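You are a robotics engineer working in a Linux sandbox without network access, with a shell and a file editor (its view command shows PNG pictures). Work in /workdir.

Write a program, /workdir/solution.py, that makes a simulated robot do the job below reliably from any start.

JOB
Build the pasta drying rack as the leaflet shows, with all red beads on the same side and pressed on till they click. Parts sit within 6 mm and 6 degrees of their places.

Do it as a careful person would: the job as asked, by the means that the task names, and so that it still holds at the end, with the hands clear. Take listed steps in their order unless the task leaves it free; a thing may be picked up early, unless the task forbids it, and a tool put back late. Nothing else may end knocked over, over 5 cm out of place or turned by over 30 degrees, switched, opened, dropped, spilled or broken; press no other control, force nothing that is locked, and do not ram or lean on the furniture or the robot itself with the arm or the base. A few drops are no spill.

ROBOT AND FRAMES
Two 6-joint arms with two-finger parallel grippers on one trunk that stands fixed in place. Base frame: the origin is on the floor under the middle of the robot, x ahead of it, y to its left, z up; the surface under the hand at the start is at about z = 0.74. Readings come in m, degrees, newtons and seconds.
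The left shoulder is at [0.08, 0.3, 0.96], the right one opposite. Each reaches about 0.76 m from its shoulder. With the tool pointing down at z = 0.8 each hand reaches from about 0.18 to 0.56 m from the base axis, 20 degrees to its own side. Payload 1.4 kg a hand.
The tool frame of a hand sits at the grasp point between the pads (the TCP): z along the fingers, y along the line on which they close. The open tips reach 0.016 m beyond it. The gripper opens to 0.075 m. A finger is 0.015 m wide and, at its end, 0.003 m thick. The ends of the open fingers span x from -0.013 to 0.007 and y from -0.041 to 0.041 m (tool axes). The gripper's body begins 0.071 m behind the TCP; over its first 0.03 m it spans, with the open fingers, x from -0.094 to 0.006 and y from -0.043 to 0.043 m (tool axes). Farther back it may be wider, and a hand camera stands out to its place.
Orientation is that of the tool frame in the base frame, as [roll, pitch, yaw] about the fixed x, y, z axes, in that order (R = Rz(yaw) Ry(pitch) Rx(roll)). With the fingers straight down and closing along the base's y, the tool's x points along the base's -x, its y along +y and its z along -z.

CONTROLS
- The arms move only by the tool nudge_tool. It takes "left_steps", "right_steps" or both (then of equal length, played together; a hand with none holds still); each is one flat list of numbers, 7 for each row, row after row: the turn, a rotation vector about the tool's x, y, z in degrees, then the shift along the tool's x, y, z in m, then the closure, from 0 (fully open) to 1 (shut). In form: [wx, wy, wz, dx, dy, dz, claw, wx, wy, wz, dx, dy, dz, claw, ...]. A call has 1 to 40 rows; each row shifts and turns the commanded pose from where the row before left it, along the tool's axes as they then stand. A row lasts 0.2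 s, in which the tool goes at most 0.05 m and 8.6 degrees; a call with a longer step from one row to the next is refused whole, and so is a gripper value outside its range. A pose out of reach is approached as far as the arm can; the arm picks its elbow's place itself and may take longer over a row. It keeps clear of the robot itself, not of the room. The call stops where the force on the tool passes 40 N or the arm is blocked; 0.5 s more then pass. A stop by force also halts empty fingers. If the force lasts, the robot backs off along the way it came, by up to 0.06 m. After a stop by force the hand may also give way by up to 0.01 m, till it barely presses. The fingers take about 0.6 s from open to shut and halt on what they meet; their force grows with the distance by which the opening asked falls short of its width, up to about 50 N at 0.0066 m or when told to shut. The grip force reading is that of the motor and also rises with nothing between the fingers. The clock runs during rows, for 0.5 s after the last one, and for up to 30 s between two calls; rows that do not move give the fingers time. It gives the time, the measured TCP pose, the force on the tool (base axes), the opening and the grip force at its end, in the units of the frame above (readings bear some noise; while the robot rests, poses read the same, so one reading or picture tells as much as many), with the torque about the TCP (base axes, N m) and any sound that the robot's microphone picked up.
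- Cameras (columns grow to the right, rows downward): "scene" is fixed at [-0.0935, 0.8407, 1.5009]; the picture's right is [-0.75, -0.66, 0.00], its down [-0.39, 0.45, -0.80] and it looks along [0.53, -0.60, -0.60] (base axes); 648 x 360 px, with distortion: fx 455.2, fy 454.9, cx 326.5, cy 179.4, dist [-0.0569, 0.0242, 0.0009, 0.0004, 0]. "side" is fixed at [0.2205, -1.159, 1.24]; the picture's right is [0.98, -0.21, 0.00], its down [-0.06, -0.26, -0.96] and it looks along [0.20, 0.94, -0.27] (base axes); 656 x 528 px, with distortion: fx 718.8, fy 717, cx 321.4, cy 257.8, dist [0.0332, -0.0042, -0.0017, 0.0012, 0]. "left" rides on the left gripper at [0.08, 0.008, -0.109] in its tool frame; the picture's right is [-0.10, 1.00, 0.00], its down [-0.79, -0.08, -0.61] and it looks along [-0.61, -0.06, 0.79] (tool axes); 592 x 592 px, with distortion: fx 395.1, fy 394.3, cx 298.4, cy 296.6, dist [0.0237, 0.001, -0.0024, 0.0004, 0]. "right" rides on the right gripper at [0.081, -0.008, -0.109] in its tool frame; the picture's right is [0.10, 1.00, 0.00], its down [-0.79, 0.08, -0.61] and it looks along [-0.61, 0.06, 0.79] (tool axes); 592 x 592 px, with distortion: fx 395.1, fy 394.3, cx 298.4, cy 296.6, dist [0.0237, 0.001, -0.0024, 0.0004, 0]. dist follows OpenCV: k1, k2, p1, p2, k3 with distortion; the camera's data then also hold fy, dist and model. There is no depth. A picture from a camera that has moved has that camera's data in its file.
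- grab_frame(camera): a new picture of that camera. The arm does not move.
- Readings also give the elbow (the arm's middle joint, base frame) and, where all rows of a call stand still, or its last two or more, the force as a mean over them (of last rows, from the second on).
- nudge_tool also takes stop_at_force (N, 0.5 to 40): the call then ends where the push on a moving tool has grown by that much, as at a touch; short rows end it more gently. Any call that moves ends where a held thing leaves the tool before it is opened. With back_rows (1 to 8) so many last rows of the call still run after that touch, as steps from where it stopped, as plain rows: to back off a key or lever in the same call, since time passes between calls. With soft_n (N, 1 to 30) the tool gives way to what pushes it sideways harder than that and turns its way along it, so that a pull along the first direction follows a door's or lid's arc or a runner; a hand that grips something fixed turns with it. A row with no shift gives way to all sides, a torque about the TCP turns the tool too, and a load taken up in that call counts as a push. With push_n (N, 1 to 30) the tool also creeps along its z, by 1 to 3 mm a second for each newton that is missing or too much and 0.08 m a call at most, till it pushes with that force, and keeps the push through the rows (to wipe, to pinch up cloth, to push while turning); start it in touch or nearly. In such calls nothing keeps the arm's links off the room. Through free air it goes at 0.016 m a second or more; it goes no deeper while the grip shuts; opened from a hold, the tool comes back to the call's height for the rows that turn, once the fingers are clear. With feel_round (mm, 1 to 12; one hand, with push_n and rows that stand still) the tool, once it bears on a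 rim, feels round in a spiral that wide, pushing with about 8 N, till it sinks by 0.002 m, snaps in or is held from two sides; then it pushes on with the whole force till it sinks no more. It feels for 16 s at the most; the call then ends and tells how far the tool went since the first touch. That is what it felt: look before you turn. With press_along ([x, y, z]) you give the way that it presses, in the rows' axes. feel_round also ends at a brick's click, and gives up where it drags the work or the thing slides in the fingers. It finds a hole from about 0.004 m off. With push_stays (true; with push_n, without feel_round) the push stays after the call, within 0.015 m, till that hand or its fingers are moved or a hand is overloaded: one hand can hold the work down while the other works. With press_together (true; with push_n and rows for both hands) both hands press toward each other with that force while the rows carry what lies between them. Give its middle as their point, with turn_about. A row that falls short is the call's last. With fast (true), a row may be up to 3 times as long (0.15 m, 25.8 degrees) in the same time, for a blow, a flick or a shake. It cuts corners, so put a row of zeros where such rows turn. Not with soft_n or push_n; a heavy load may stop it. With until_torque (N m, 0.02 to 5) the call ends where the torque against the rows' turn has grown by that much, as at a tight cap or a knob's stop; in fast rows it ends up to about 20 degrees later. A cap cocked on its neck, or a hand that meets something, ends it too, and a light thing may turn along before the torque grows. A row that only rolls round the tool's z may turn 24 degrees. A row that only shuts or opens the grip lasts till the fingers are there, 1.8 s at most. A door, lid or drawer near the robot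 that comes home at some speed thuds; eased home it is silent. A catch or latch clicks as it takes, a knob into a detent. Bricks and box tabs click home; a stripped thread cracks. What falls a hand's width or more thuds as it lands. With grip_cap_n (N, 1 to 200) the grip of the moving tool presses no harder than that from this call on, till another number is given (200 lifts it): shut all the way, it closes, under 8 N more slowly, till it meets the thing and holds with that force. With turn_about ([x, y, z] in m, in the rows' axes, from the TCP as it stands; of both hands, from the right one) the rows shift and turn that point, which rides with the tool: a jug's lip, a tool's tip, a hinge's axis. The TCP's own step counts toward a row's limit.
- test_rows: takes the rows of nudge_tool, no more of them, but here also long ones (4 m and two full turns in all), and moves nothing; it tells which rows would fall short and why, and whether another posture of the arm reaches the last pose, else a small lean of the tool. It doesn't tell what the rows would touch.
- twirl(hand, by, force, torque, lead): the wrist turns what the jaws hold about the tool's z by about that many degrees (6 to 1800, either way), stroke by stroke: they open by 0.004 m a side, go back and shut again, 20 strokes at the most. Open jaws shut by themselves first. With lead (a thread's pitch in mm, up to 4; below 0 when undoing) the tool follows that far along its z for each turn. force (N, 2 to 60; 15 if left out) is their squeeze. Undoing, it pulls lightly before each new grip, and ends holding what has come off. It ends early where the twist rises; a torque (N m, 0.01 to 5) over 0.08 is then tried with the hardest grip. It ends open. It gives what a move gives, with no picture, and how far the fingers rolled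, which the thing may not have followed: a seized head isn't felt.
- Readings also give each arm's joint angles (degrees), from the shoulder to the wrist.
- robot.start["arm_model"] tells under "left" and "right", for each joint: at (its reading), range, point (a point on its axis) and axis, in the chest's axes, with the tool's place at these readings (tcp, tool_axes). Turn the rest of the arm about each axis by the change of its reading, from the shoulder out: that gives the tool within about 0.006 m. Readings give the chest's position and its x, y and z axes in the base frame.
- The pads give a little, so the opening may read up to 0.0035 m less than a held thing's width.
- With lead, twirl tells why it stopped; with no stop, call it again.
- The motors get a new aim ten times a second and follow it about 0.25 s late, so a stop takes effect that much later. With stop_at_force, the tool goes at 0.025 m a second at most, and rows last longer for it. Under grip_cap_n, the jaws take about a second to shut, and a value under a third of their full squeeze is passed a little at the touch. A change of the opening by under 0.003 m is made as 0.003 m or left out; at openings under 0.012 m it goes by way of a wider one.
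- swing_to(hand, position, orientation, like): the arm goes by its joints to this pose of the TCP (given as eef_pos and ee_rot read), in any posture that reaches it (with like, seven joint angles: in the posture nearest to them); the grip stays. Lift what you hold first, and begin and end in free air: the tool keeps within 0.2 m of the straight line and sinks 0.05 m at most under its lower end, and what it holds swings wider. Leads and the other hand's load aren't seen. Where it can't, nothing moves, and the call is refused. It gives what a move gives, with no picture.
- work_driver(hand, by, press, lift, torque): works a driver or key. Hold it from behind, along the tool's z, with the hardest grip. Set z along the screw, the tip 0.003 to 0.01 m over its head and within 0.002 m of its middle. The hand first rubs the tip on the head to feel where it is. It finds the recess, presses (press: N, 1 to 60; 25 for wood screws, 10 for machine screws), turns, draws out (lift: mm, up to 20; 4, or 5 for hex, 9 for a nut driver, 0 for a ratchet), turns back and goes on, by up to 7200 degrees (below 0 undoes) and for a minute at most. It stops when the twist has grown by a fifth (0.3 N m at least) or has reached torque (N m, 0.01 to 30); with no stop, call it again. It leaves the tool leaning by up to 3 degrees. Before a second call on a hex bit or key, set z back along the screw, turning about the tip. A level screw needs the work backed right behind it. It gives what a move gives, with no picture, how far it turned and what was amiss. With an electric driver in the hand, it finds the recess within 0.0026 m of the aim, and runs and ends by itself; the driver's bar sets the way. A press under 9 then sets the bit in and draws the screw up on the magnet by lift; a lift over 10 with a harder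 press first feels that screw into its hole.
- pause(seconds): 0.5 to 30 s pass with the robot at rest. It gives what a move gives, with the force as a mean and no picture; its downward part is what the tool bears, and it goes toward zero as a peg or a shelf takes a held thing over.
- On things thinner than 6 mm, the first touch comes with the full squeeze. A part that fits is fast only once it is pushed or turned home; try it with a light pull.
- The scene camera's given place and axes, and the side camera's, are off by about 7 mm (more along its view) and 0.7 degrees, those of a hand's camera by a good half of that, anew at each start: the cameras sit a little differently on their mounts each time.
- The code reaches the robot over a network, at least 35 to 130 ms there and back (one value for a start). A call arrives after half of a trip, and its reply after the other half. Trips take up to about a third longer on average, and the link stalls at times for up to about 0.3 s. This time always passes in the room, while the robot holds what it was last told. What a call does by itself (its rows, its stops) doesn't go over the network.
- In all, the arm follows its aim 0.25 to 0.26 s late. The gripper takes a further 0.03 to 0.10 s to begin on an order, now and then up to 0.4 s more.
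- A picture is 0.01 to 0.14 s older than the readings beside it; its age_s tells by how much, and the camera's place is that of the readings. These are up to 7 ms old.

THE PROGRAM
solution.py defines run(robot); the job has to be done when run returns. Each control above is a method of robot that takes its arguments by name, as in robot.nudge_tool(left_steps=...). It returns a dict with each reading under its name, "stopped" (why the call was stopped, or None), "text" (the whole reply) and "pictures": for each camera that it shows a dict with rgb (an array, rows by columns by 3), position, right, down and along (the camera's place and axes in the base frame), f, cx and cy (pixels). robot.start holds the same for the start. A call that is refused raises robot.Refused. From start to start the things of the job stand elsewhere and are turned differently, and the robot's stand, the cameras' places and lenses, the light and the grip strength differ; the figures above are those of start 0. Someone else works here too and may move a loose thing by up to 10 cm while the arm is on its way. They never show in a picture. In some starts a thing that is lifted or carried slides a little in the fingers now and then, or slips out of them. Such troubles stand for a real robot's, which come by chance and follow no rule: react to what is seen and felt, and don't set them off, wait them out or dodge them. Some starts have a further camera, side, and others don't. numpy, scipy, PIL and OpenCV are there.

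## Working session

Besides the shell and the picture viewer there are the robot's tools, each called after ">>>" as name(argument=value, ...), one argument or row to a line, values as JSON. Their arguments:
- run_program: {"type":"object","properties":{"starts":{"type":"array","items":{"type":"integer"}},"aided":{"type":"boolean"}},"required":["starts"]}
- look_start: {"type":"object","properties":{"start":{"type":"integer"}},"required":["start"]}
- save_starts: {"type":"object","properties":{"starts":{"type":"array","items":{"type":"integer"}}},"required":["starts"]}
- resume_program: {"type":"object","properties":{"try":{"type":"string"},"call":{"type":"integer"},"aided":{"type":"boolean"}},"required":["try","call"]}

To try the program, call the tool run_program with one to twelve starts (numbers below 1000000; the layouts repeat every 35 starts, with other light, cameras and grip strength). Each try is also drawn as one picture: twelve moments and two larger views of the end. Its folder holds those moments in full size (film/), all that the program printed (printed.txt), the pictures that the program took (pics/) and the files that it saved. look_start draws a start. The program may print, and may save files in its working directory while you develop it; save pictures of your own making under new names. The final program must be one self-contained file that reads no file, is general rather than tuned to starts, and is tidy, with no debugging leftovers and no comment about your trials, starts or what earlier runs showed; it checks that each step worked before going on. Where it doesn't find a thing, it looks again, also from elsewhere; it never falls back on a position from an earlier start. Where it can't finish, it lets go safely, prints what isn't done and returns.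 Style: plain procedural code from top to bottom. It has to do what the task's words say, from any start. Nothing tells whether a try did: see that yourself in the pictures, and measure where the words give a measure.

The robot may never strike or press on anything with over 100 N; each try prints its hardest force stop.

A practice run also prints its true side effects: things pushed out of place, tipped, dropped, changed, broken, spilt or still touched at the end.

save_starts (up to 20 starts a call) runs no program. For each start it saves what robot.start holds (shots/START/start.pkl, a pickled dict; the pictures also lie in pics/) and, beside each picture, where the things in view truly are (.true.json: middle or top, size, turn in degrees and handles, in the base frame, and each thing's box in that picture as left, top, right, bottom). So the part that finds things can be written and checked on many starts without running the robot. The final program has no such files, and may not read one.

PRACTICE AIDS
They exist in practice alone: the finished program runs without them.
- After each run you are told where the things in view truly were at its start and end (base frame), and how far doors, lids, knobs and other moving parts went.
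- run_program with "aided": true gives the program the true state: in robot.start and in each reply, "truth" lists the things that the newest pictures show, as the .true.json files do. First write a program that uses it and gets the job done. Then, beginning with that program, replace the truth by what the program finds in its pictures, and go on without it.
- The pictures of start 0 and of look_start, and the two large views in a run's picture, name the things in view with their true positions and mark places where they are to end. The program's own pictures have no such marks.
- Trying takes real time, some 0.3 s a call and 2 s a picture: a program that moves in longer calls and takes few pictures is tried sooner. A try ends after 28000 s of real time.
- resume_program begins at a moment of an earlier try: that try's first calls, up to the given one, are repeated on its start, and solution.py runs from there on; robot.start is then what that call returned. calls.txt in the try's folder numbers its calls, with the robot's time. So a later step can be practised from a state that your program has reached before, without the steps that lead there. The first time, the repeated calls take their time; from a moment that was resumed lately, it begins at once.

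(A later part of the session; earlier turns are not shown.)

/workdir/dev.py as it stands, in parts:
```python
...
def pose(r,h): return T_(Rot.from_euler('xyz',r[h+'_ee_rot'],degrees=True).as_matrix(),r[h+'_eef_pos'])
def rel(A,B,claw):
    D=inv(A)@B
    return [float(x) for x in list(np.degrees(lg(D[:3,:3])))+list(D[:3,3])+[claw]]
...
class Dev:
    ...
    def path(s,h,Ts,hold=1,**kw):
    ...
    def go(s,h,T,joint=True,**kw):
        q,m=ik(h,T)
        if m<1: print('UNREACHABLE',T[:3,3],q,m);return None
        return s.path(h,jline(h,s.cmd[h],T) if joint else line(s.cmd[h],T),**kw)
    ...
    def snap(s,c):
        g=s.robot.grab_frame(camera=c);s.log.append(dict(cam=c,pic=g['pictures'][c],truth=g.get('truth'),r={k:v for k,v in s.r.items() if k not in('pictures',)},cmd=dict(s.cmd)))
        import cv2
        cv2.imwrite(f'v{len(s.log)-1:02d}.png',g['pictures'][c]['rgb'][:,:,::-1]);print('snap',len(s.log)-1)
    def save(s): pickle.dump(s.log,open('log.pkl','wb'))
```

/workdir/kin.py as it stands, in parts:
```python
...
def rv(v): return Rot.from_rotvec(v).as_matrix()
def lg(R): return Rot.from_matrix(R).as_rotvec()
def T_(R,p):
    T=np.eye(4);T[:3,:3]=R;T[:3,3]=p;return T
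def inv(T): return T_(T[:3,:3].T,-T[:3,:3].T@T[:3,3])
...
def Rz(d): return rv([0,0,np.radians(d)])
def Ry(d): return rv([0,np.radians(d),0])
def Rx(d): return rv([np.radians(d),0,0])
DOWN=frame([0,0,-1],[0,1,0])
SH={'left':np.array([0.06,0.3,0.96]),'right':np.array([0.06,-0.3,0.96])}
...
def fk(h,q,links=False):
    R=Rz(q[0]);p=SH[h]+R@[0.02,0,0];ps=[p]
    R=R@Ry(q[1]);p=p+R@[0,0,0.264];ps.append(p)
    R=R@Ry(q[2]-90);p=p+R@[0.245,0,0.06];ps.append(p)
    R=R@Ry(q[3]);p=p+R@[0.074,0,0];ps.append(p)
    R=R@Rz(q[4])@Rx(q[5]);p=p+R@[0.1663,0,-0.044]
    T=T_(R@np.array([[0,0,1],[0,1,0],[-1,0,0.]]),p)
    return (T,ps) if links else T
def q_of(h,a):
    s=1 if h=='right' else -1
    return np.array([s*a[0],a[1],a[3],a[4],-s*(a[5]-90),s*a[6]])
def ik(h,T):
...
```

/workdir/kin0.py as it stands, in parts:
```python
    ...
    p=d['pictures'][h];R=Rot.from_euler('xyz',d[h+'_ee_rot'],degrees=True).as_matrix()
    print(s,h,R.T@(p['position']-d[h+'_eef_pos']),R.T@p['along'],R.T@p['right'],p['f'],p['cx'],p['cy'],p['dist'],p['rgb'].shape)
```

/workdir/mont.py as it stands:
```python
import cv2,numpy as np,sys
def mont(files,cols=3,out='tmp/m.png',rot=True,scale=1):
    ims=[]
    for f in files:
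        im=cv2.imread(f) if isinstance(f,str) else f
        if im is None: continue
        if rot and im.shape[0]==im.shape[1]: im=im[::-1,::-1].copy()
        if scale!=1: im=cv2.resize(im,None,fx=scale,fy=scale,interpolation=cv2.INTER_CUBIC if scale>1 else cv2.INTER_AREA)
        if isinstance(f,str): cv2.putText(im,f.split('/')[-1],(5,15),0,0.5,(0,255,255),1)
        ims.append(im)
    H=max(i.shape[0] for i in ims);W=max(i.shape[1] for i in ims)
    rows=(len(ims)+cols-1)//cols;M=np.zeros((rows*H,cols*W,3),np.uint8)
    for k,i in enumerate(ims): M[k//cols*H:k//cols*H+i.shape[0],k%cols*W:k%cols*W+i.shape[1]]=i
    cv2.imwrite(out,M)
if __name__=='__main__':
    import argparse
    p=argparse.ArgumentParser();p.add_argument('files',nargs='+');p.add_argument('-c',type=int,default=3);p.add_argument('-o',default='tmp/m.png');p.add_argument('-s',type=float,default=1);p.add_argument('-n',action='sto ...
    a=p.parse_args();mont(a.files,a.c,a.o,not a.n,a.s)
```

View /workdir/tmp/m.png

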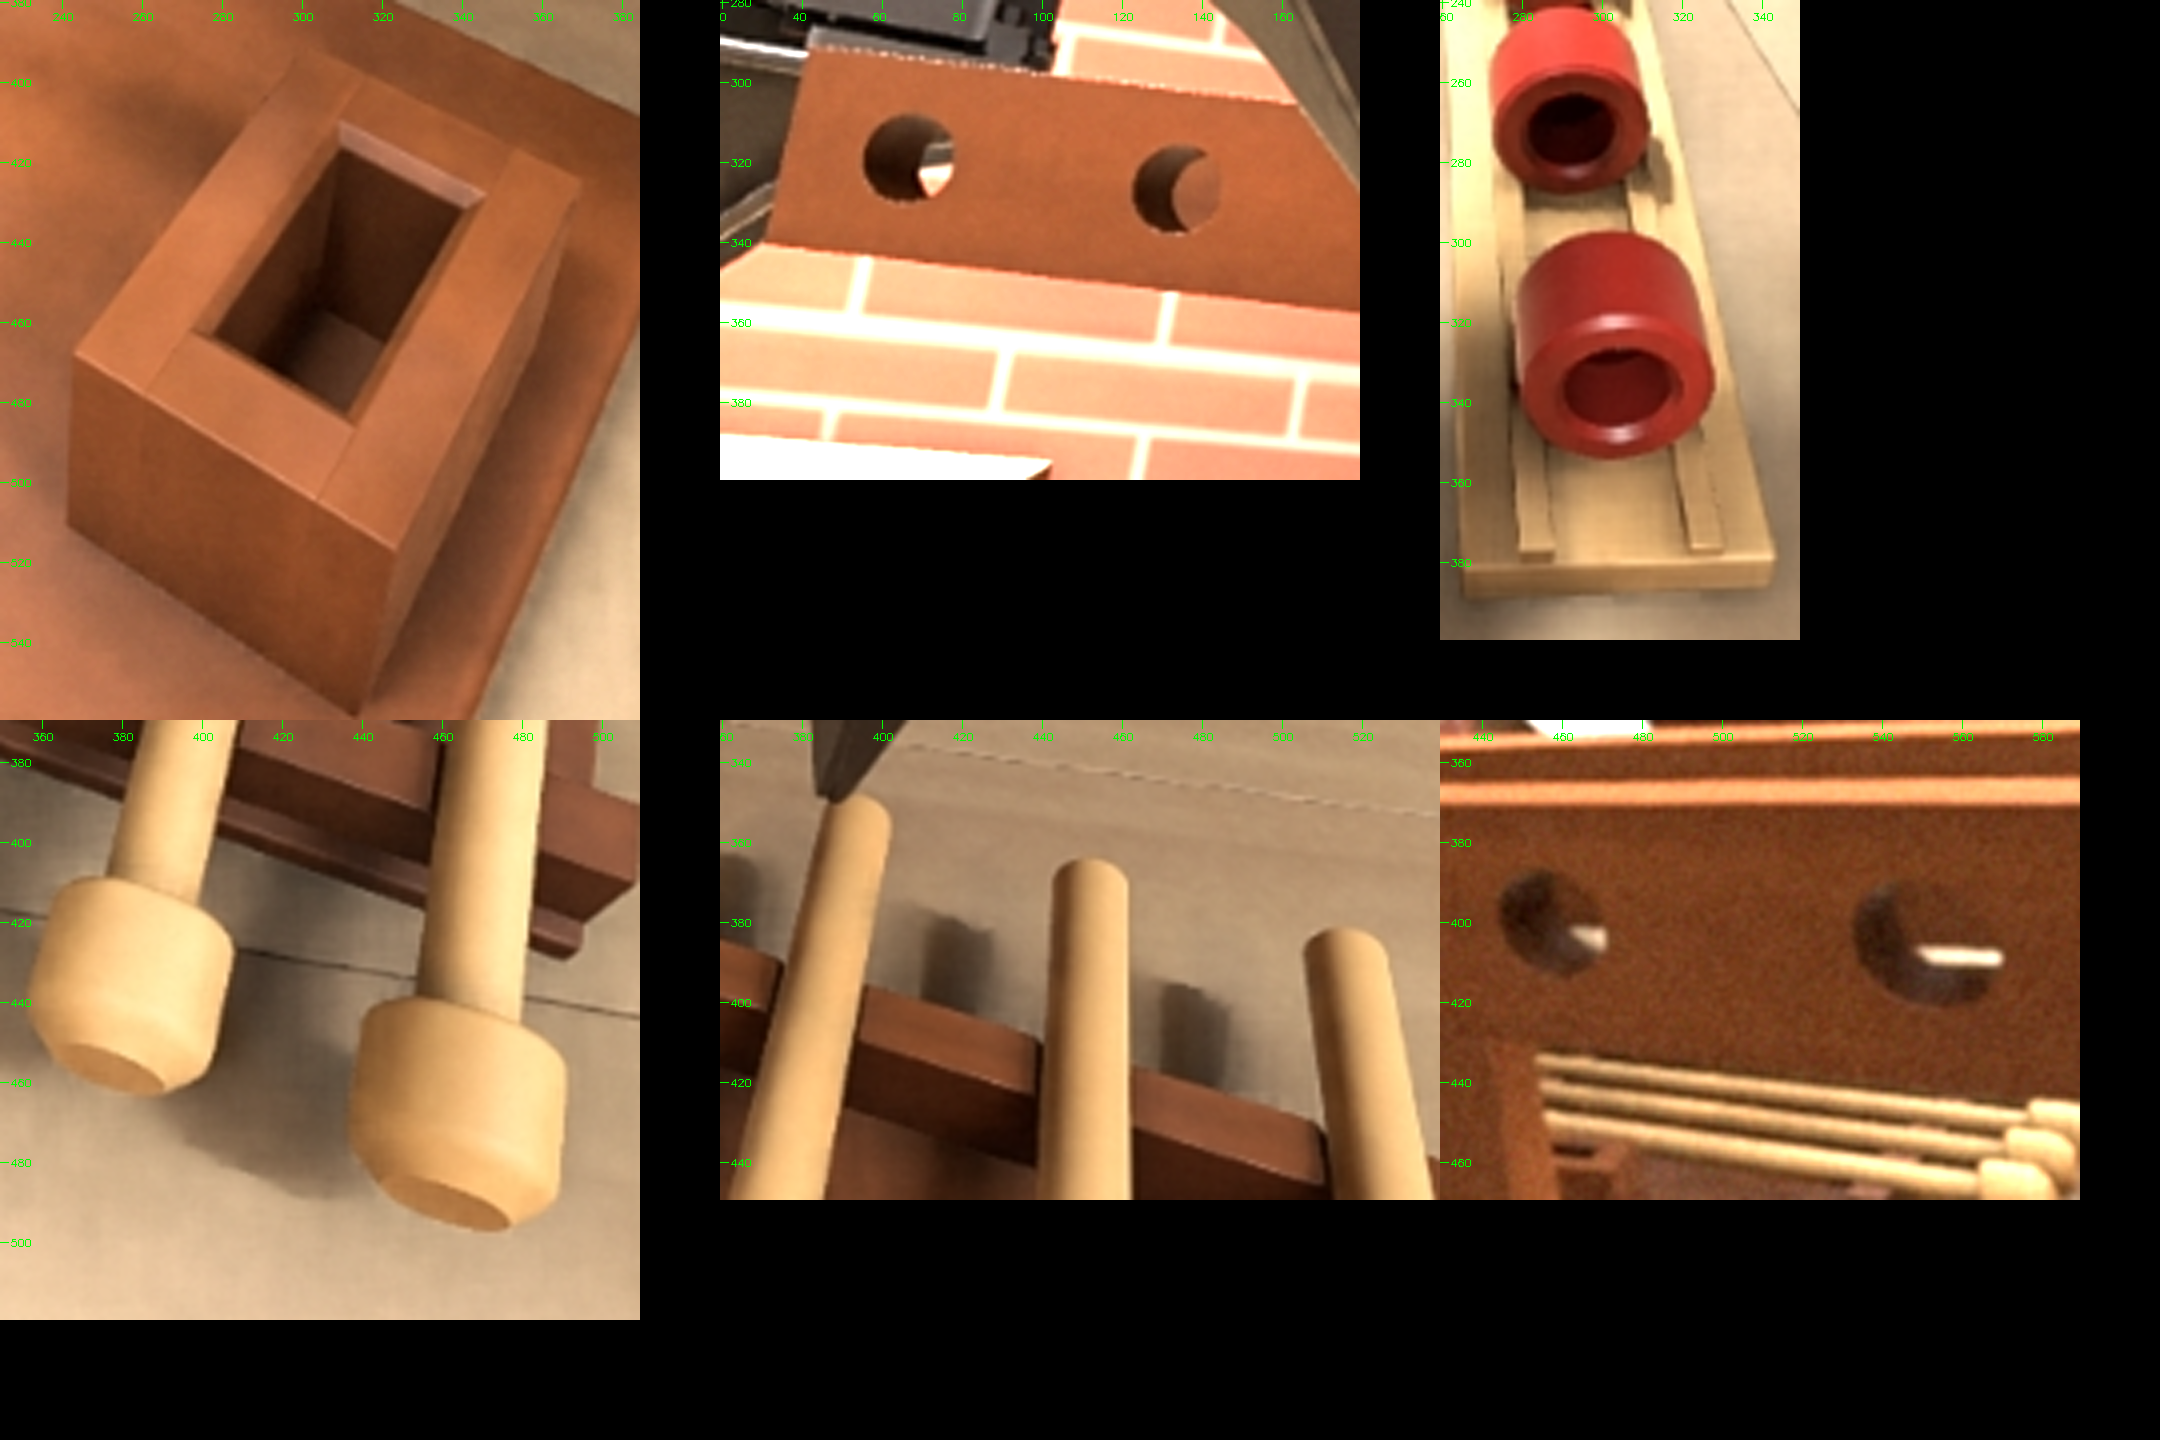

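```bash
cd /workdir; cat >> kin.py <<'E'
def jac(h,q):
    T=fk(h,q);J=np.zeros((6,6))
    for j in range(6):
        d=np.zeros(6);d[j]=0.01;B=fk(h,q+d)
        J[:3,j]=(B[:3,3]-T[:3,3])/np.radians(0.01);J[3:,j]=lg(B[:3,:3]@T[:3,:3].T)/np.radians(0.01)
    return J
E
python3 -c "
import pickle
from kin import *
o=pickle.load(open('runs/006_start2/log.pkl','rb'))
E=[];Tq=[]
for q,qm,r in o:
    qm=q_of('right',r['right_joint angles'])
    tau=jac('right',qm).T@np.r_[r['right_ft_force'],r['right_ft_torque']]
    E.append(np.radians(q-qm));Tq.append(tau)
E=np.array(E);Tq=np.array(Tq)
for j in range(6):
    c=np.polyfit(E[:,j],Tq[:,j],1);print(j,c,np.std(Tq[:,j]-np.polyval(c,E[:,j])),np.std(Tq[:,j]))
L=pickle.load(open('runs/005_start1/log.pkl','rb'))
for l in L:
    h=l['cam']
    if h in SH:
        r=l['r'];qm=q_of(h,r[h+'_joint angles']);q=ik(h,l['cmd'][h])[0]
        tau=jac(h,qm).T@np.r_[r[h+'_ft_force'],r[h+'_ft_torque']]
        print(h,q.round(0),(qm-q).round(1),tau.round(2))
"
```

```text
0 [-24.2728   0.0793] 0.31849274991354387 0.3281420105711769
1 [-5.3712  0.1089] 0.43559093831035184 0.44082603061803305
2 [-58.4091   0.2548] 0.5404797989109289 0.7114861006184965
3 [5.4914 0.1565] 0.5315191085493426 0.5331620816473115
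4 [-3.9557  0.027 ] 0.1066200111627467 0.11094182377160491
5 [-8.488   0.0026] 0.08591405874213214 0.09669342389239921
right [19. 17. 75. 48.  1. -1.] [-0.4 -1.5  1.7  0.8 -0.2  0.6] [-0.08  0.48  1.53  1.27 -0.05 -0.  ]
right [ 29.  57.  33.  30. -12.   7.] [-0.4 -1.8  1.6  0.8  0.7 -0.8] [-1.33  0.5   1.28  1.39 -0.44 -0.21]
right [28. 50. 43. 58. -4.  7.] [ 0.4  2.1 -0.7 -1.1 -0.6 -0.3] [ 0.78 -0.75 -1.84 -1.94  0.2   0.09]
right [21. 63. 36. 61. -0.  1.] [ 0.  -2.3  3.1 -1.8 -0.6  0.4] [-0.21  0.54  1.02  1.03 -0.08 -0.01]
right [ 18.  52.  59.  54.  13. -40.] [ 0.7  2.  -0.1  0.1 -0.8  0.8] [ 0.14 -0.52 -1.77 -1.67  0.01 -0.12]
right [ 34.  60.  33.  69.   9. -25.] [-0.1 -1.5  1.  -0.9  0.5 -0.5] [0.26 1.15 1.99 2.06 0.08 0.17]
right [ 34.  34.  73.  18.  31. -20.] [-0.3  2.  -0.8  1.  -1.  -0.6] [-0.44 -0.33 -1.63 -1.24 -0.36 -0.16]
right [ 38.  42.  66.  12.  33. -18.] [-0.5 -0.9  0.8  1.6 -0.8 -0.7] [0.75 0.57 1.75 1.32 0.43 0.22]
right [ 37.  51.  56.  34.  26. -29.] [-0.3 -1.7  1.1 -0.7  0.9  0.5] [1.07 0.83 2.07 1.75 0.45 0.28]
right [41. 44. 61. 65. -1.  6.] [-0.5  2.2 -0.7 -0.9  0.8 -0.7] [-0.42 -0.25 -1.47 -1.52 -0.12 -0.02]
right [39. 40. 88. 52.  0.  4.] [ 0.7  1.7 -0.4  0.6 -0.4  0.9] [ 0.61 -0.29 -1.55 -1.29  0.27  0.13]
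right [ 24.  19. 127.  21.  14. -44.] [ 0.9  1.3 -0.4  0.5 -1.2  1.2] [ 0.21 -0.08 -1.08 -0.77  0.1  -0.09]
right [ 19.  19. 100.  60.   0.  -1.] [ 0.5  0.3  1.1 -0.8  0.7 -0.9] [0.19 0.38 0.45 0.08 0.12 0.02]
right [ 0. 35. 91. 54.  0.  0.] [ 0.4 -1.6  1.5  0.3  0.3 -0.4] [-0.11  0.78  1.71  1.1  -0.09 -0.07]
right [ 0. 44. 72. 45.  0.  0.] [ 0.5 -1.1 -0.1  1.4  0.5 -0.1] [0.22 0.69 1.71 1.39 0.1  0.04]
right [-8. 18. 90. 52.  3. -7.] [ 0.5  1.  -0.7 -0.7 -0.8  0.7] [ 0.01 -0.4  -1.18 -0.9  -0.    0.06]
left [25. 41. 72. 67.  0.  5.] [ 0.3 -1.4  1.4 -1.  -0.6  0.7] [0.15 0.72 1.66 1.23 0.04 0.08]
left [24. 59. 53. 68. -0.  4.] [ 0.5 -2.   2.2 -1.3 -0.6  0.7] [0.24 1.34 2.17 1.65 0.09 0.06]
left [28. 16. 93. 53. -9. 26.] [-0.6  1.2 -0.7  1.   1.  -1. ] [ 0.05 -0.39 -1.33 -0.98  0.02  0.04]
left [ 33.  27.  72.  69. -59.  77.] [-0.5 -1.2  1.1 -1.   1.6 -1.3] [-1.41  0.69  1.6   1.07 -0.06 -0.23]
left [ 19. -26. 120.  41. -22.  20.] [ 0.7  0.6 -1.   1.5 -1.1  1.1] [ 0.14 -0.37 -1.   -0.56  0.01  0.1 ]
left [  7. -44. 150.  25. -13.  11.] [ 0.5  0.5 -1.5  2.2 -0.8  1. ] [ 0.39 -0.31 -0.93 -0.49  0.25  0.13]
left [ -4.   3. 132.  25.  -2.   6.] [ 0.5 -0.6  0.7 -0.5 -1.   1. ] [0.42 0.51 1.32 0.71 0.23 0.11]
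left [ -4.   3. 132.  25.  -2.   6.] [ 0.4 -0.4  0.5 -0.3 -0.7  0.9] [0.19 0.31 1.06 0.62 0.08 0.08]
left [ -4.   3. 132.  25.  -2.   6.] [ 0.4 -0.3  0.5 -0.3 -0.7  0.9] [0.03 0.5  1.64 0.99 0.02 0.07]
right [-8. 18. 90. 52.  3. -7.] [ 0.3  0.8 -0.3 -0.5 -0.5  0.5] [-0.09 -0.26 -0.95 -0.73 -0.04  0.02]
right [-8. 18. 90. 52.  3. -7.] [ 0.3  0.8 -0.2 -0.5 -0.5  0.5] [-0.04 -0.23 -0.68 -0.54  0.    0.01]
```

```bash
cd /workdir; cat > vis0.py <<'E'
import cv2,numpy as np
from kin import *
from scipy.optimize import least_squares
from scipy.spatial import ConvexHull
def campose(p):
    R=np.column_stack([p['right'],p['down'],p['along']]);u,_,v=np.linalg.svd(R)
    return T_(u@v,p['position'])
def proj(p,X):
    x=X[...,0]/X[...,2];y=X[...,1]/X[...,2];k1,k2,p1,p2,k3=p['dist'];r=x*x+y*y;g=1+r*(k1+r*(k2+r*k3))
    return np.stack([p['f']*(x*g+2*p1*x*y+p2*(r+2*x*x))+p['cx'],p['fy']*(y*g+p1*(r+2*y*y)+2*p2*x*y)+p['cy']],-1)
def app(T,X): return np.asarray(X)@T[:3,:3].T+T[:3,3]
def exp6(v): return T_(rv(v[3:]),v[:3])
def log6(T): return np.r_[T[:3,3],lg(T[:3,:3])]
def solid(pts,crease=25):
    """convex solid -> planes, edges (a,b,n1,n2,sharp)"""
    pts=np.array(pts,float);H=ConvexHull(pts);E=[]
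    for i,s in enumerate(H.simplices):
        for k in range(3):
            j=H.neighbors[i,k]
            if j<i: continue
            n1,n2=H.equations[i,:3],H.equations[j,:3]
            if n1@n2>1-1e-7: continue
            a,b=np.delete(s,k);E.append(np.r_[pts[a],pts[b],n1,n2,float(n1@n2<np.cos(np.radians(crease)))])
    return [np.unique(H.equations.round(7),axis=0)],np.array(E)
def box(c,s): return solid([np.array(c)+np.array([i,j,k])*s/2 for i in(-1,1) for j in(-1,1) for k in(-1,1)])
def lathe(prof,n=32,crease=25):
    a=np.arange(n)*2*np.pi/n
    return solid([[x,r*np.cos(t),r*np.sin(t)] for x,r in prof for t in a],crease)
def loop(pts,n):
    pts=np.array(pts,float);return [],np.array([np.r_[a,b,n,n,1] for a,b in zip(pts,np.roll(pts,-1,0))])
def join(*ms): return sum([m[0] for m in ms],[]),np.vstack([m[1] for m in ms])
def moved(m,T):
    E=m[1].copy();R=T[:3,:3]
    E[:,0:3]=app(T,E[:,0:3]);E[:,3:6]=app(T,E[:,3:6]);E[:,6:9]=E[:,6:9]@R.T;E[:,9:12]=E[:,9:12]@R.T
    return [np.c_[P[:,:3]@R.T,P[:,3]-P[:,:3]@R.T@T[:3,3]] for P in m[0]],E
def hidden(X,eye,solids,eps=3e-4):
    out=np.zeros(len(X),bool);D=eye-X
    for P in solids:
        a=X@P[:,:3].T+P[:,3]+eps;b=D@P[:,:3].T
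        with np.errstate(divide='ignore',invalid='ignore'): t=-a/b
        lo=np.where(b<0,t,0).max(1).clip(0);hi=np.where(b>0,t,1).min(1).clip(None,1)
        out|=(lo<hi)&~((b==0)&(a>0)).any(1)
    return out
def samples(m,T,p,gap=4,others=()):
    """T: cam<-obj"""
    E=m[1];eye=inv(T)[:3,3];v=eye-E[:,:3]
    f1=(v*E[:,6:9]).sum(1)>0;f2=(v*E[:,9:12]).sum(1)>0
    idx=np.nonzero((f1!=f2)|(f1&f2&(E[:,12]>0)))[0];E=E[idx]
    L=np.linalg.norm(E[:,3:6]-E[:,:3],axis=1);u=(E[:,3:6]-E[:,:3])/L[:,None];v=eye-(E[:,:3]+E[:,3:6])/2;dist=np.linalg.norm(v,axis=1)
    n=np.maximum(1,(L*np.linalg.norm(np.cross(u,v/dist[:,None]),axis=1)*p['f']/dist/gap).astype(int))
    k=np.repeat(np.arange(len(E)),n);t=(np.arange(len(k))-np.repeat(np.cumsum(n)-n,n)+.5)/n[k]
    X=E[k,:3]+(t*L[k])[:,None]*u[k];Xc=app(T,X)
    ok=(Xc[:,2]>0.02)&(np.hypot(Xc[:,0],Xc[:,1])<1.3*Xc[:,2])&~hidden(X,eye,list(m[0])+list(others))
    X,k,t=X[ok],k[ok],t[ok]
    uv=proj(p,app(T,X));d=proj(p,app(T,X+1e-4*u[k]))-uv;d/=np.linalg.norm(d,axis=1)[:,None]+1e-12
    h,w=p['rgb'].shape[:2];ok=(uv>3).all(1)&(uv[:,0]<w-4)&(uv[:,1]<h-4)
    return X[ok],uv[ok],np.c_[-d[:,1],d[:,0]][ok],idx[k][ok],t[ok]
def draw(img,uv,s=2,col=(0,255,0)):
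    for u in uv: cv2.circle(img,(int((u[0]+.5)*s*16-8),int((u[1]+.5)*s*16-8)),12,col,-1,cv2.LINE_AA,4)
def big(p,s=2): return cv2.resize(p['rgb'][:,:,::-1],None,fx=s,fy=s,interpolation=cv2.INTER_CUBIC)
def search(p,uv,nr,R):
    if 'lin' not in p: p['lin']=cv2.GaussianBlur(np.sqrt(p['rgb'].astype(np.float32)+10)*10,(0,0),0.7)
    s=np.arange(-R-1,R+1.01,0.5);tg=np.c_[nr[:,1],-nr[:,0]];prof=0
    for t in(-1.5,0,1.5):
        P=(uv+t*tg)[:,None]+s[None,:,None]*nr[:,None];P=P.astype(np.float32)
        prof=prof+cv2.remap(p['lin'],P[...,0],P[...,1],cv2.INTER_LINEAR,borderMode=cv2.BORDER_REPLICATE)/3
    g=np.linalg.norm(prof[:,2:]-prof[:,:-2],axis=2);s=s[1:-1]
    c=g[:,1:-1];pk=(c>=g[:,:-2])&(c>g[:,2:])&(c>2)
    sc=np.where(pk,np.sqrt(c)*np.exp(-(s[1:-1]/R)**2),0);j=sc.argmax(1);i=np.arange(len(uv))
    a,b,c=g[i,j],g[i,j+1],g[i,j+2]
    return s[j+1]+0.25*(a-c)/np.minimum(a-2*b+c,-1e-6),np.where(sc[i,j]>0,b,0)
def gripmask(p):
    im=cv2.GaussianBlur(p['rgb'],(0,0),2).astype(float);mx=im.max(2);mn=im.min(2)
    m=((mx-mn)<0.3*mx+4)&(mx<140)
    return cv2.dilate(cv2.morphologyEx(m.astype(np.uint8),cv2.MORPH_OPEN,np.ones((5,5))),np.ones((9,9)))>0
def fit(m,T,p,Rs=(12,8,5,3,2,2),mask=None):
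    for R in Rs:
        X,uv,nr,_,_=samples(m,T,p)
        if mask is not None:
            ok=~mask[uv[:,1].astype(int),uv[:,0].astype(int)];X,uv,nr=X[ok],uv[ok],nr[ok]
        d,g=search(p,uv,nr,R);tgt=uv+d[:,None]*nr;w=np.minimum(g,8)/8
        f=lambda v:w*((proj(p,app(T@exp6(v),X))-tgt)*nr).sum(1)
        s=least_squares(f,np.zeros(6),loss='cauchy',f_scale=R/5,x_scale=[.001]*3+[.01]*3);T=T@exp6(s.x)
    r=f(np.zeros(6));return T,np.mean((abs(r)<0.7)&(g>0))
E
cat > t.py <<'E'
from vis0 import *
import pickle
L=pickle.load(open('runs/005_start1/log.pkl','rb'))
p=L[4]['pic']
o=np.array([(810,1073),(1086,985),(907,787),(879,915),(903,962),(1011,937),(979,897),(803,764),(808,782),(872,776),(858,761),(905,1018),(811,1089),(1087,1001),(812,819)],float)-592
o=591-o
def pts(a):
    th,d,sx,sy=a
    return np.array([[-.135,.075,th],[-.135,-.075,th],[.135,-.075,th],[-d+sx,sy,.052],[-d-sx,sy,.052],[-d-sx,-sy,.052],[-d+sx,-sy,.052],[d+sx,sy,.052],[d-sx,sy,.052],[d-sx,-sy,.052],[d+sx,-sy,.052],[-d-sx,sy,th],[-.135,.075,0],[-.135,-.075,0],[d-sx,sy,th]])
W=T_(Rz(87),[.58,-.013,.74]);T0=inv(campose(p))@W
s=least_squares(lambda v:(proj(p,app(T0@exp6(v[:6]),pts(v[6:])))-o).ravel(),np.r_[np.zeros(6),.014,.1,.018,.025])
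print(s.x,s.fun.round(1))
C=W@inv(T0@exp6(s.x[:6]));print(C[:3,3]-campose(p)[:3,3],np.degrees(lg(C[:3,:3]@campose(p)[:3,:3].T)))
E
python3 t.py
```

```text
[ 0.0149 -0.0074  0.003  -0.0194 -0.0462 -0.0431  0.0137  0.1063  0.016   0.0269] [ 2.1 -1.  -3.6  1.3  4.4 -0.9 -1.9 -1.8 -2.2 -1.9 -1.8  1.3  1.4  1.9 -0.2 -2.8 -2.1  1.9  0.2  3.2 -3.2  0.5  3.3  0.6 -0.  -0.8  5.4  1.2 -2.5 -2.3]
[ 0.0054 -0.0106  0.0092] [-2.5864  1.2481  2.4695]
```

```bash
cd /workdir; cat > solution.py <<'E'
import sys
sys.path.insert(0,'/workdir')
from dev import *
def run(robot):
    d=Dev(robot)
    d.go('left',T_(Rz(0)@Ry(-30)@DOWN,[0.27,0.30,0.95]))
    d.go('left',T_(Rz(-60)@Ry(-75)@DOWN,[0.28,0.16,1.12]))
    d.go('right',T_(Ry(-30)@DOWN,[0.40,-0.3,1.0]))
    for R,c in [(Rz(0)@Ry(-40)@DOWN,0),(Rz(20)@Ry(-90)@DOWN,0),(Rz(20)@Rx(90)@Ry(-90)@DOWN,0),(Rz(20)@Rx(90)@Ry(-90)@DOWN,1),(Rz(20)@Rx(-90)@Ry(-90)@DOWN,0),(Rz(90)@Ry(-80)@DOWN,0),(Rz(80)@Ry(-30)@DOWN,1)]:
        d.claw['right']=c
        if d.go('right',T_(R,[0.45,-0.1,1.12 if R[2,2]>-.5 else 1.05])): d.snap('left');d.snap('side')
    d.save()
E
```

```text
(no output)
```

>>> run_program(
  starts=[8],
  aided=true,
)

```text
start 8: the program ran to its end; ended at 44 s after 25 calls; force stops 0; side effects: none; picture: runs/007_start8/film.png
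truly, at the start (base frame, m): pasta rack foot middle [0.666, 0.017, 0.766], turned -81.0 degrees; flour tray middle [0.555, 0.446, 0.749], turned -178.0 degrees; rack upright middle [0.635, 0.293, 0.867], turned -84.0 degrees; rack upright middle [0.642, 0.229, 0.867], turned -84.0 degrees; drying rod middle [0.534, -0.212, 0.763], turned -78.0 degrees; drying rod middle [0.543, -0.251, 0.763], turned -78.0 degrees; drying rod middle [0.552, -0.29, 0.763], turned -78.0 degrees; drying rod middle [0.56, -0.329, 0.763], turned -78.0 degrees; drying rod middle [0.569, -0.368, 0.763], turned -78.0 degrees; drying rod middle [0.577, -0.408, 0.763], turned -78.0 degrees; end bead middle [0.464, 0.155, 0.757], turned -172.0 degrees; end bead middle [0.472, 0.101, 0.757], turned -172.0 degrees; end bead middle [0.48, 0.048, 0.757], turned -172.0 degrees; end bead middle [0.488, -0.005, 0.757], turned -172.0 degrees; end bead middle [0.496, -0.059, 0.757], turned -172.0 degrees; end bead middle [0.505, -0.112, 0.757], turned 9.0 degrees
truly, at the end (base frame, m): pasta rack foot middle [0.666, 0.017, 0.766], turned -81.0 degrees; flour tray middle [0.555, 0.446, 0.749], turned -178.0 degrees; rack upright middle [0.635, 0.293, 0.867], turned -84.0 degrees; rack upright middle [0.642, 0.229, 0.867], turned -84.0 degrees; drying rod middle [0.534, -0.212, 0.763], turned -78.0 degrees; drying rod middle [0.543, -0.251, 0.763], turned -78.0 degrees; drying rod middle [0.552, -0.29, 0.763], turned -78.0 degrees; drying rod middle [0.56, -0.329, 0.763], turned -78.0 degrees; drying rod middle [0.569, -0.368, 0.763], turned -78.0 degrees; drying rod middle [0.577, -0.408, 0.763], turned -78.0 degrees; end bead middle [0.464, 0.155, 0.757], turned -172.0 degrees; end bead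 middle [0.472, 0.101, 0.757], turned -172.0 degrees; end bead middle [0.48, 0.048, 0.757], turned -172.0 degrees; end bead middle [0.488, -0.005, 0.757], turned -172.0 degrees; end bead middle [0.496, -0.059, 0.757], turned -172.0 degrees; end bead middle [0.505, -0.112, 0.757], turned 9.0 degrees
left to [0.27 0.3  0.95] err [-0.6  0.7  2.2] [ 0.7  0.6 -0.5] F [2.0, -0.5, 2.5] 0.075 None 3.8
left to [0.28 0.16 1.12] err [  1.7   3.9 -14.6] [0.4 3.3 1.9] F [-0.8, 0.2, -2.7] 0.075 None 7.4
right to [ 0.4 -0.3  1. ] err [-0.7 -4.3  0.5] [-0.7  1.  -0.3] F [2.4, -1.1, 2.6] 0.075 None 9.7
right to [ 0.45 -0.1   1.05] err [-0.7 -0.7  1.6] [ 0.8 -0.2  1. ] F [-3.4, -3.1, -2.8] 0.075 None 12.3
snap 0
snap 1
right to [ 0.45 -0.1   1.12] err [ 3.5 -0.7 -5.4] [-0.2  1.4 -0.9] F [2.9, 1.5, 1.1] 0.075 None 17.2
snap 2
snap 3
right to [ 0.45 -0.1   1.12] err [-0.5  0.9  5.9] [-1.  -0.9 -0.2] F [-0.2, 0.1, 2.2] 0.075 None 22.7
snap 4
snap 5
right to [ 0.45 -0.1   1.12] err [-0.7  1.1  6.1] [-0.5 -0.7 -0.1] F [0.6, 0.5, 1.7] 0.0 None 24.2
snap 6
snap 7
right to [ 0.45 -0.1   1.12] err [-1.6 -3.8 -7.9] [0.1 1.3 0.5] F [-3.0, -2.2, -0.5] 0.075 None 34.6
snap 8
snap 9
right to [ 0.45 -0.1   1.12] err [-2.4 -0.2 -1.5] [-1.3 -1.8 -0.1] F [-4.7, 2.3, -2.5] 0.075 None 40.5
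snap 10
snap 11
right to [ 0.45 -0.1   1.05] err [-0.2 -0.5  5.1] [ 1.2 -0.8  0.3] F [-5.6, -1.3, -3.3] 0.0 None 44.2
snap 12
snap 13
```

```bash
cd /workdir; cat > t.py <<'E'
from vis0 import *
from dev import pose
from mont import mont
import pickle
L=pickle.load(open('runs/007_start8/log.pkl','rb'))
ims=[]
for i in [2,4,8,10,5,1]:
    l=L[i];p=l['pic'];T=inv(campose(p))@pose(l['r'],'right');s=1.3
    im=big(p,s);im=np.clip(im*1.5,0,255).astype(np.uint8)
    for c,col in [([0,0,0],(0,0,255)),([0,0,-.071],(0,255,0)),([-.094,0,-.071],(0,255,0)),([-.094,0,-.1],(0,255,0)),([0.081,-.008,-.109],(255,255,0)),([-.044,0,-.1663],(255,0,255))]:
        u=proj(p,app(T,np.array([c])))[0];cv2.circle(im,(int(u[0]*s),int(u[1]*s)),3,col,-1)
    ims.append(im)
mont(ims,3)
E
python3 t.py
```

```text
(no output)
```

View /workdir/tmp/m.png

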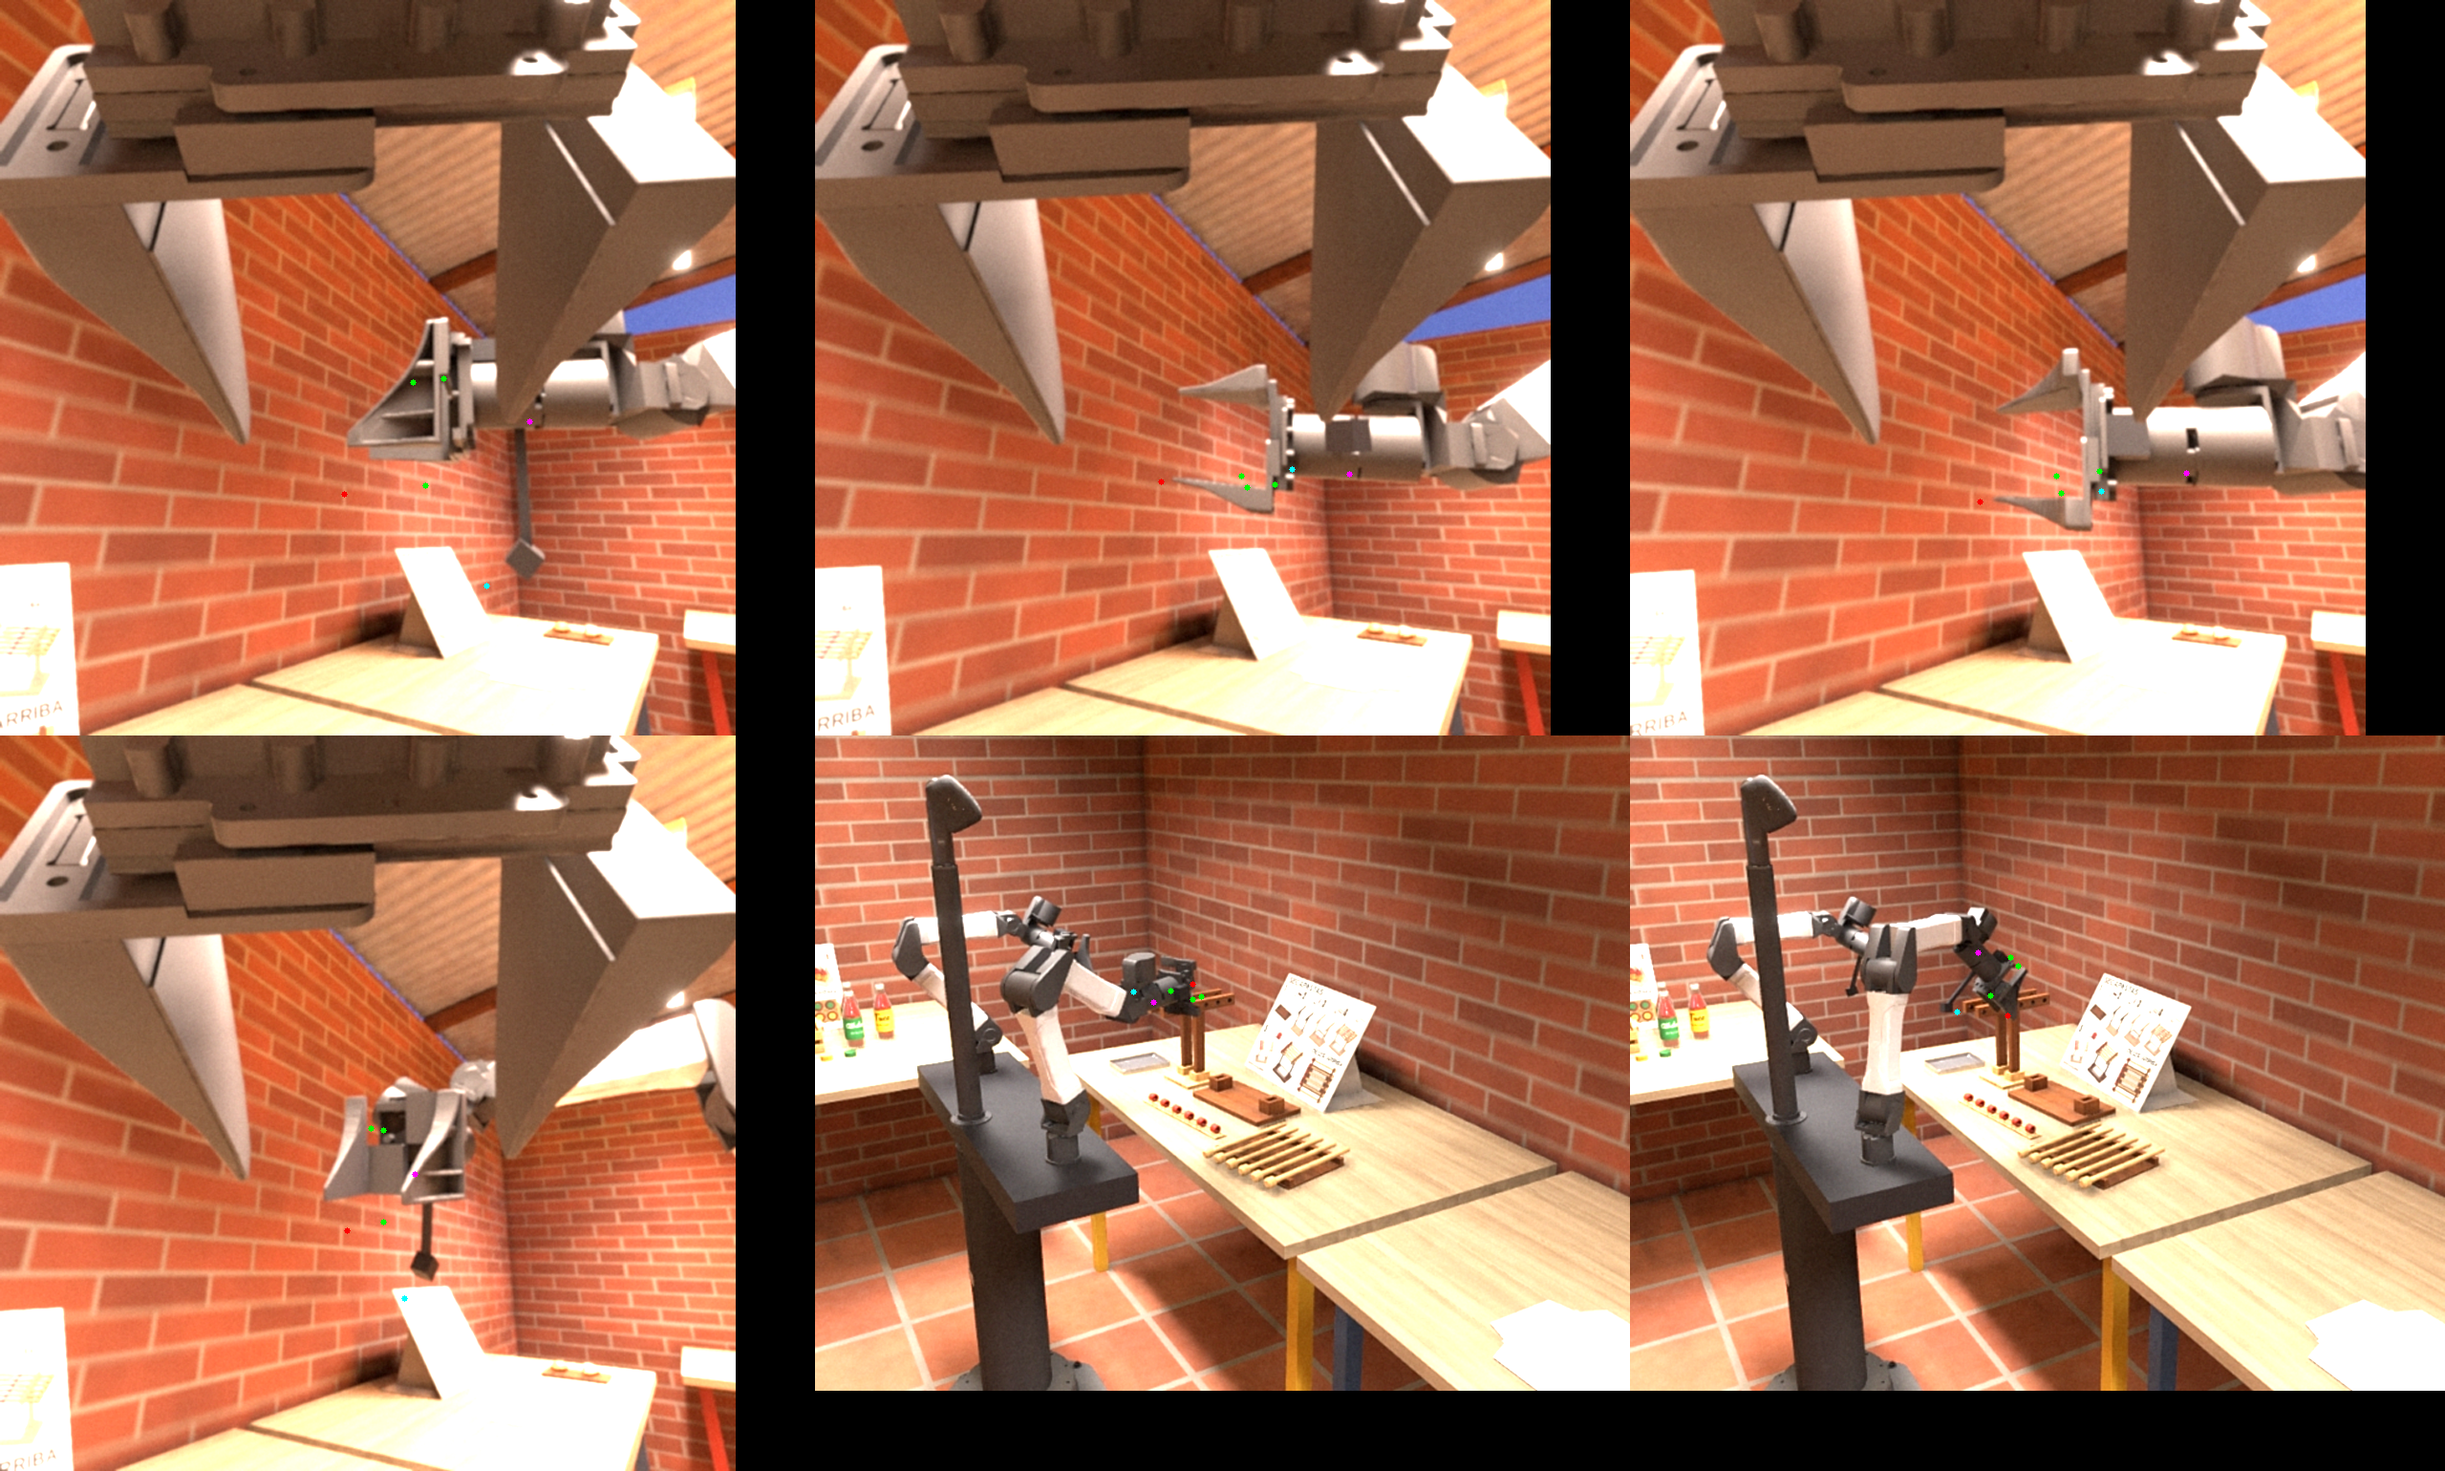

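```bash
cd /workdir; cat >> dev.py <<'E'
def qread(r,h):
    """joint angles from all readings"""
    q=q_of(h,r[h+'_joint angles']);T,ps=fk(h,q,True);J=jac(h,q);P=pose(r,h)
    Je=np.zeros((3,6))
    for j in range(2):
        d=np.zeros(6);d[j]=0.01;Je[:,j]=(fk(h,q+d,True)[1][1]-ps[1])/np.radians(.01)
    a=np.radians(0.04)
    A=np.vstack([J[:3]/1e-4,J[3:]/a,np.eye(6)/a,Je/1e-4])
    b=np.r_[(P[:3,3]-T[:3,3])/1e-4,lg(P[:3,:3]@T[:3,:3].T)/a,np.zeros(6),(np.array(r[h+'_elbow'])-ps[1])/1e-4]
    return q+np.degrees(np.linalg.lstsq(A,b,rcond=None)[0])
E
cat > solution.py <<'E'
import sys
sys.path.insert(0,'/workdir')
from dev import *
def run(robot):
    d=Dev(robot)
    h='right'
    T=T_(Ry(-45)@Rz(90)@Ry(-40)@DOWN,[0.55,-0.25,0.97])
    d.go(h,T_(Ry(-20)@DOWN,[0.40,-0.3,1.0]))
    d.go(h,T)
    q0=ik(h,T)[0];print(q0)
    out=[]
    def step(qs,tag):
        rows=[]
        for q in qs:
            B=fk(h,q);rows+=rel(d.cmd[h],B,0);d.cmd[h]=B
        r=robot.nudge_tool(right_steps=rows)
        qm=qread(r,h)
        out.append((tag,np.array(qs)-q0,qm-q0,r));return qm
    for j in range(6):
        e=np.eye(6)[j]
        step([q0-3*e,q0-3*e],('pre',j))
        for a in np.arange(0,3.01,0.1): step([q0+a*e],('ramp',j))
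    for j in range(6):
        e=np.eye(6)[j]
        step([q0+3*e,q0+3*e,q0-2*e,q0-2*e,q0+e,q0+e,q0],('pre',j))
        for a in np.arange(0.4,3.5,0.15):
            qm=qread(out[-1][3],h);c=q0+(qm-q0)*e
            step([c+a*e,c],('pulse',j))
    pickle.dump(out,open('log.pkl','wb'))
E
```

```text
(no output)
```

>>> run_program(
  starts=[2],
  aided=true,
)

```text
start 2: the program crashed; ended at 202 s after 217 calls; force stops 0; side effects: none; picture: runs/008_start2/film.png
truly, at the start (base frame, m): pasta rack foot middle [0.584, 0.116, 0.766], turned -105.0 degrees; flour tray middle [0.559, 0.541, 0.749], turned 29.0 degrees; rack upright middle [0.55, 0.377, 0.867], turned -90.0 degrees; rack upright middle [0.55, 0.313, 0.867], turned -90.0 degrees; drying rod middle [0.497, -0.147, 0.763], turned -73.0 degrees; drying rod middle [0.508, -0.186, 0.763], turned -73.0 degrees; drying rod middle [0.52, -0.224, 0.763], turned -73.0 degrees; drying rod middle [0.531, -0.262, 0.763], turned -73.0 degrees; drying rod middle [0.543, -0.301, 0.763], turned -73.0 degrees; drying rod middle [0.555, -0.339, 0.763], turned -73.0 degrees; end bead middle [0.39, 0.213, 0.757], turned 176.0 degrees; end bead middle [0.387, 0.159, 0.757], turned 176.0 degrees; end bead middle [0.384, 0.105, 0.757], turned 176.0 degrees; end bead middle [0.381, 0.052, 0.757], turned 176.0 degrees; end bead middle [0.377, -0.002, 0.757], turned 176.0 degrees; end bead middle [0.375, -0.056, 0.757], turned -3.0 degrees
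truly, at the end (base frame, m): pasta rack foot middle [0.584, 0.116, 0.766], turned -105.0 degrees; flour tray middle [0.559, 0.541, 0.749], turned 29.0 degrees; rack upright middle [0.55, 0.377, 0.867], turned -90.0 degrees; rack upright middle [0.55, 0.313, 0.867], turned -90.0 degrees; drying rod middle [0.497, -0.147, 0.763], turned -73.0 degrees; drying rod middle [0.508, -0.186, 0.763], turned -73.0 degrees; drying rod middle [0.52, -0.224, 0.763], turned -73.0 degrees; drying rod middle [0.531, -0.262, 0.763], turned -73.0 degrees; drying rod middle [0.543, -0.301, 0.763], turned -73.0 degrees; drying rod middle [0.555, -0.339, 0.763], turned -73.0 degrees; end bead middle [0.39, 0.213, 0.757], turned 176.0 degrees; end bead middle [0.387, 0.159, 0.757], turned 176.0 degrees; end bead middle [0.384, 0.105, 0.757], turned 176.0 degrees; end bead middle [0.381, 0.052, 0.757], turned 176.0 degrees; end bead middle [0.377, -0.002, 0.757], turned 176.0 degrees; end bead middle [0.375, -0.056, 0.757], turned -3.0 degrees
right to [ 0.4 -0.3  1. ] err [ 5.8 -0.6 -3.2] [0.5 0.  0.4] F [3.6, -0.3, 1.5] 0.0749 None 2.0
right to [ 0.55 -0.25  0.97] err [ 1.4  1.1 10.7] [-0.3 -0.1 -0.7] F [-0.2, 0.5, 1.6] 0.0749 None 7.7
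[ -3.4929  15.6219 106.5984  14.9848  42.4227 -93.3457]
Traceback (most recent call last):
  File "solution.py", line 25, in run
    step([q0+3*e,q0+3*e,q0-2*e,q0-2*e,q0+e,q0+e,q0],('pre',j))
    ~~~~^^^^^^^^^^^^^^^^^^^^^^^^^^^^^^^^^^^^^^^^^^^^^^^^^^^^^^
  File "solution.py", line 16, in step
    r=robot.nudge_tool(right_steps=rows)
Refused: row 1 steps farther than a row can; nothing moved
```

```bash
cd /workdir; cat > t.py <<'E'
import pickle,glob
from kin import *
o=pickle.load(open(sorted(glob.glob('runs/*/log.pkl'))[-1],'rb'))
for tag in['ramp','pulse']:
  for j in range(6):
    s=[a for a in o if a[0]==(tag,j)]
    print(tag,j,' '.join('%.2f'%a[2][j] for a in s))
    if tag=='ramp': print('   others rms step',np.diff([a[2] for a in s],axis=0).std(0).round(3))
E
python3 t.py
```

```text
Traceback (most recent call last):
  File "/workdir/t.py", line 6, in <module>
    s=[a for a in o if a[0]==(tag,j)]
                       ~^^^
KeyError: 0
```

```bash
cd /workdir; python3 - <<'E'
s=open('solution.py').read()
s=s.replace("step([q0-3*e,q0-3*e],('pre',j))","step([q0,q0-3*e,q0-3*e],('pre',j))").replace("step([q0+3*e,q0+3*e,q0-2*e,q0-2*e,q0+e,q0+e,q0],('pre',j))","step([q0,q0+3*e,q0+3*e,q0,q0-2*e,q0-2*e,q0+e,q0+e,q0],('pre',j))")
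s=s.replace("    pickle.dump(out,open('log.pkl','wb'))","        pickle.dump(out,open('log.pkl','wb'))").replace("np.arange(0.4,3.5,0.15)","np.arange(0.4,3.2,0.1)")
open('solution.py','w').write(s)
E
```

```text
(no output)
```

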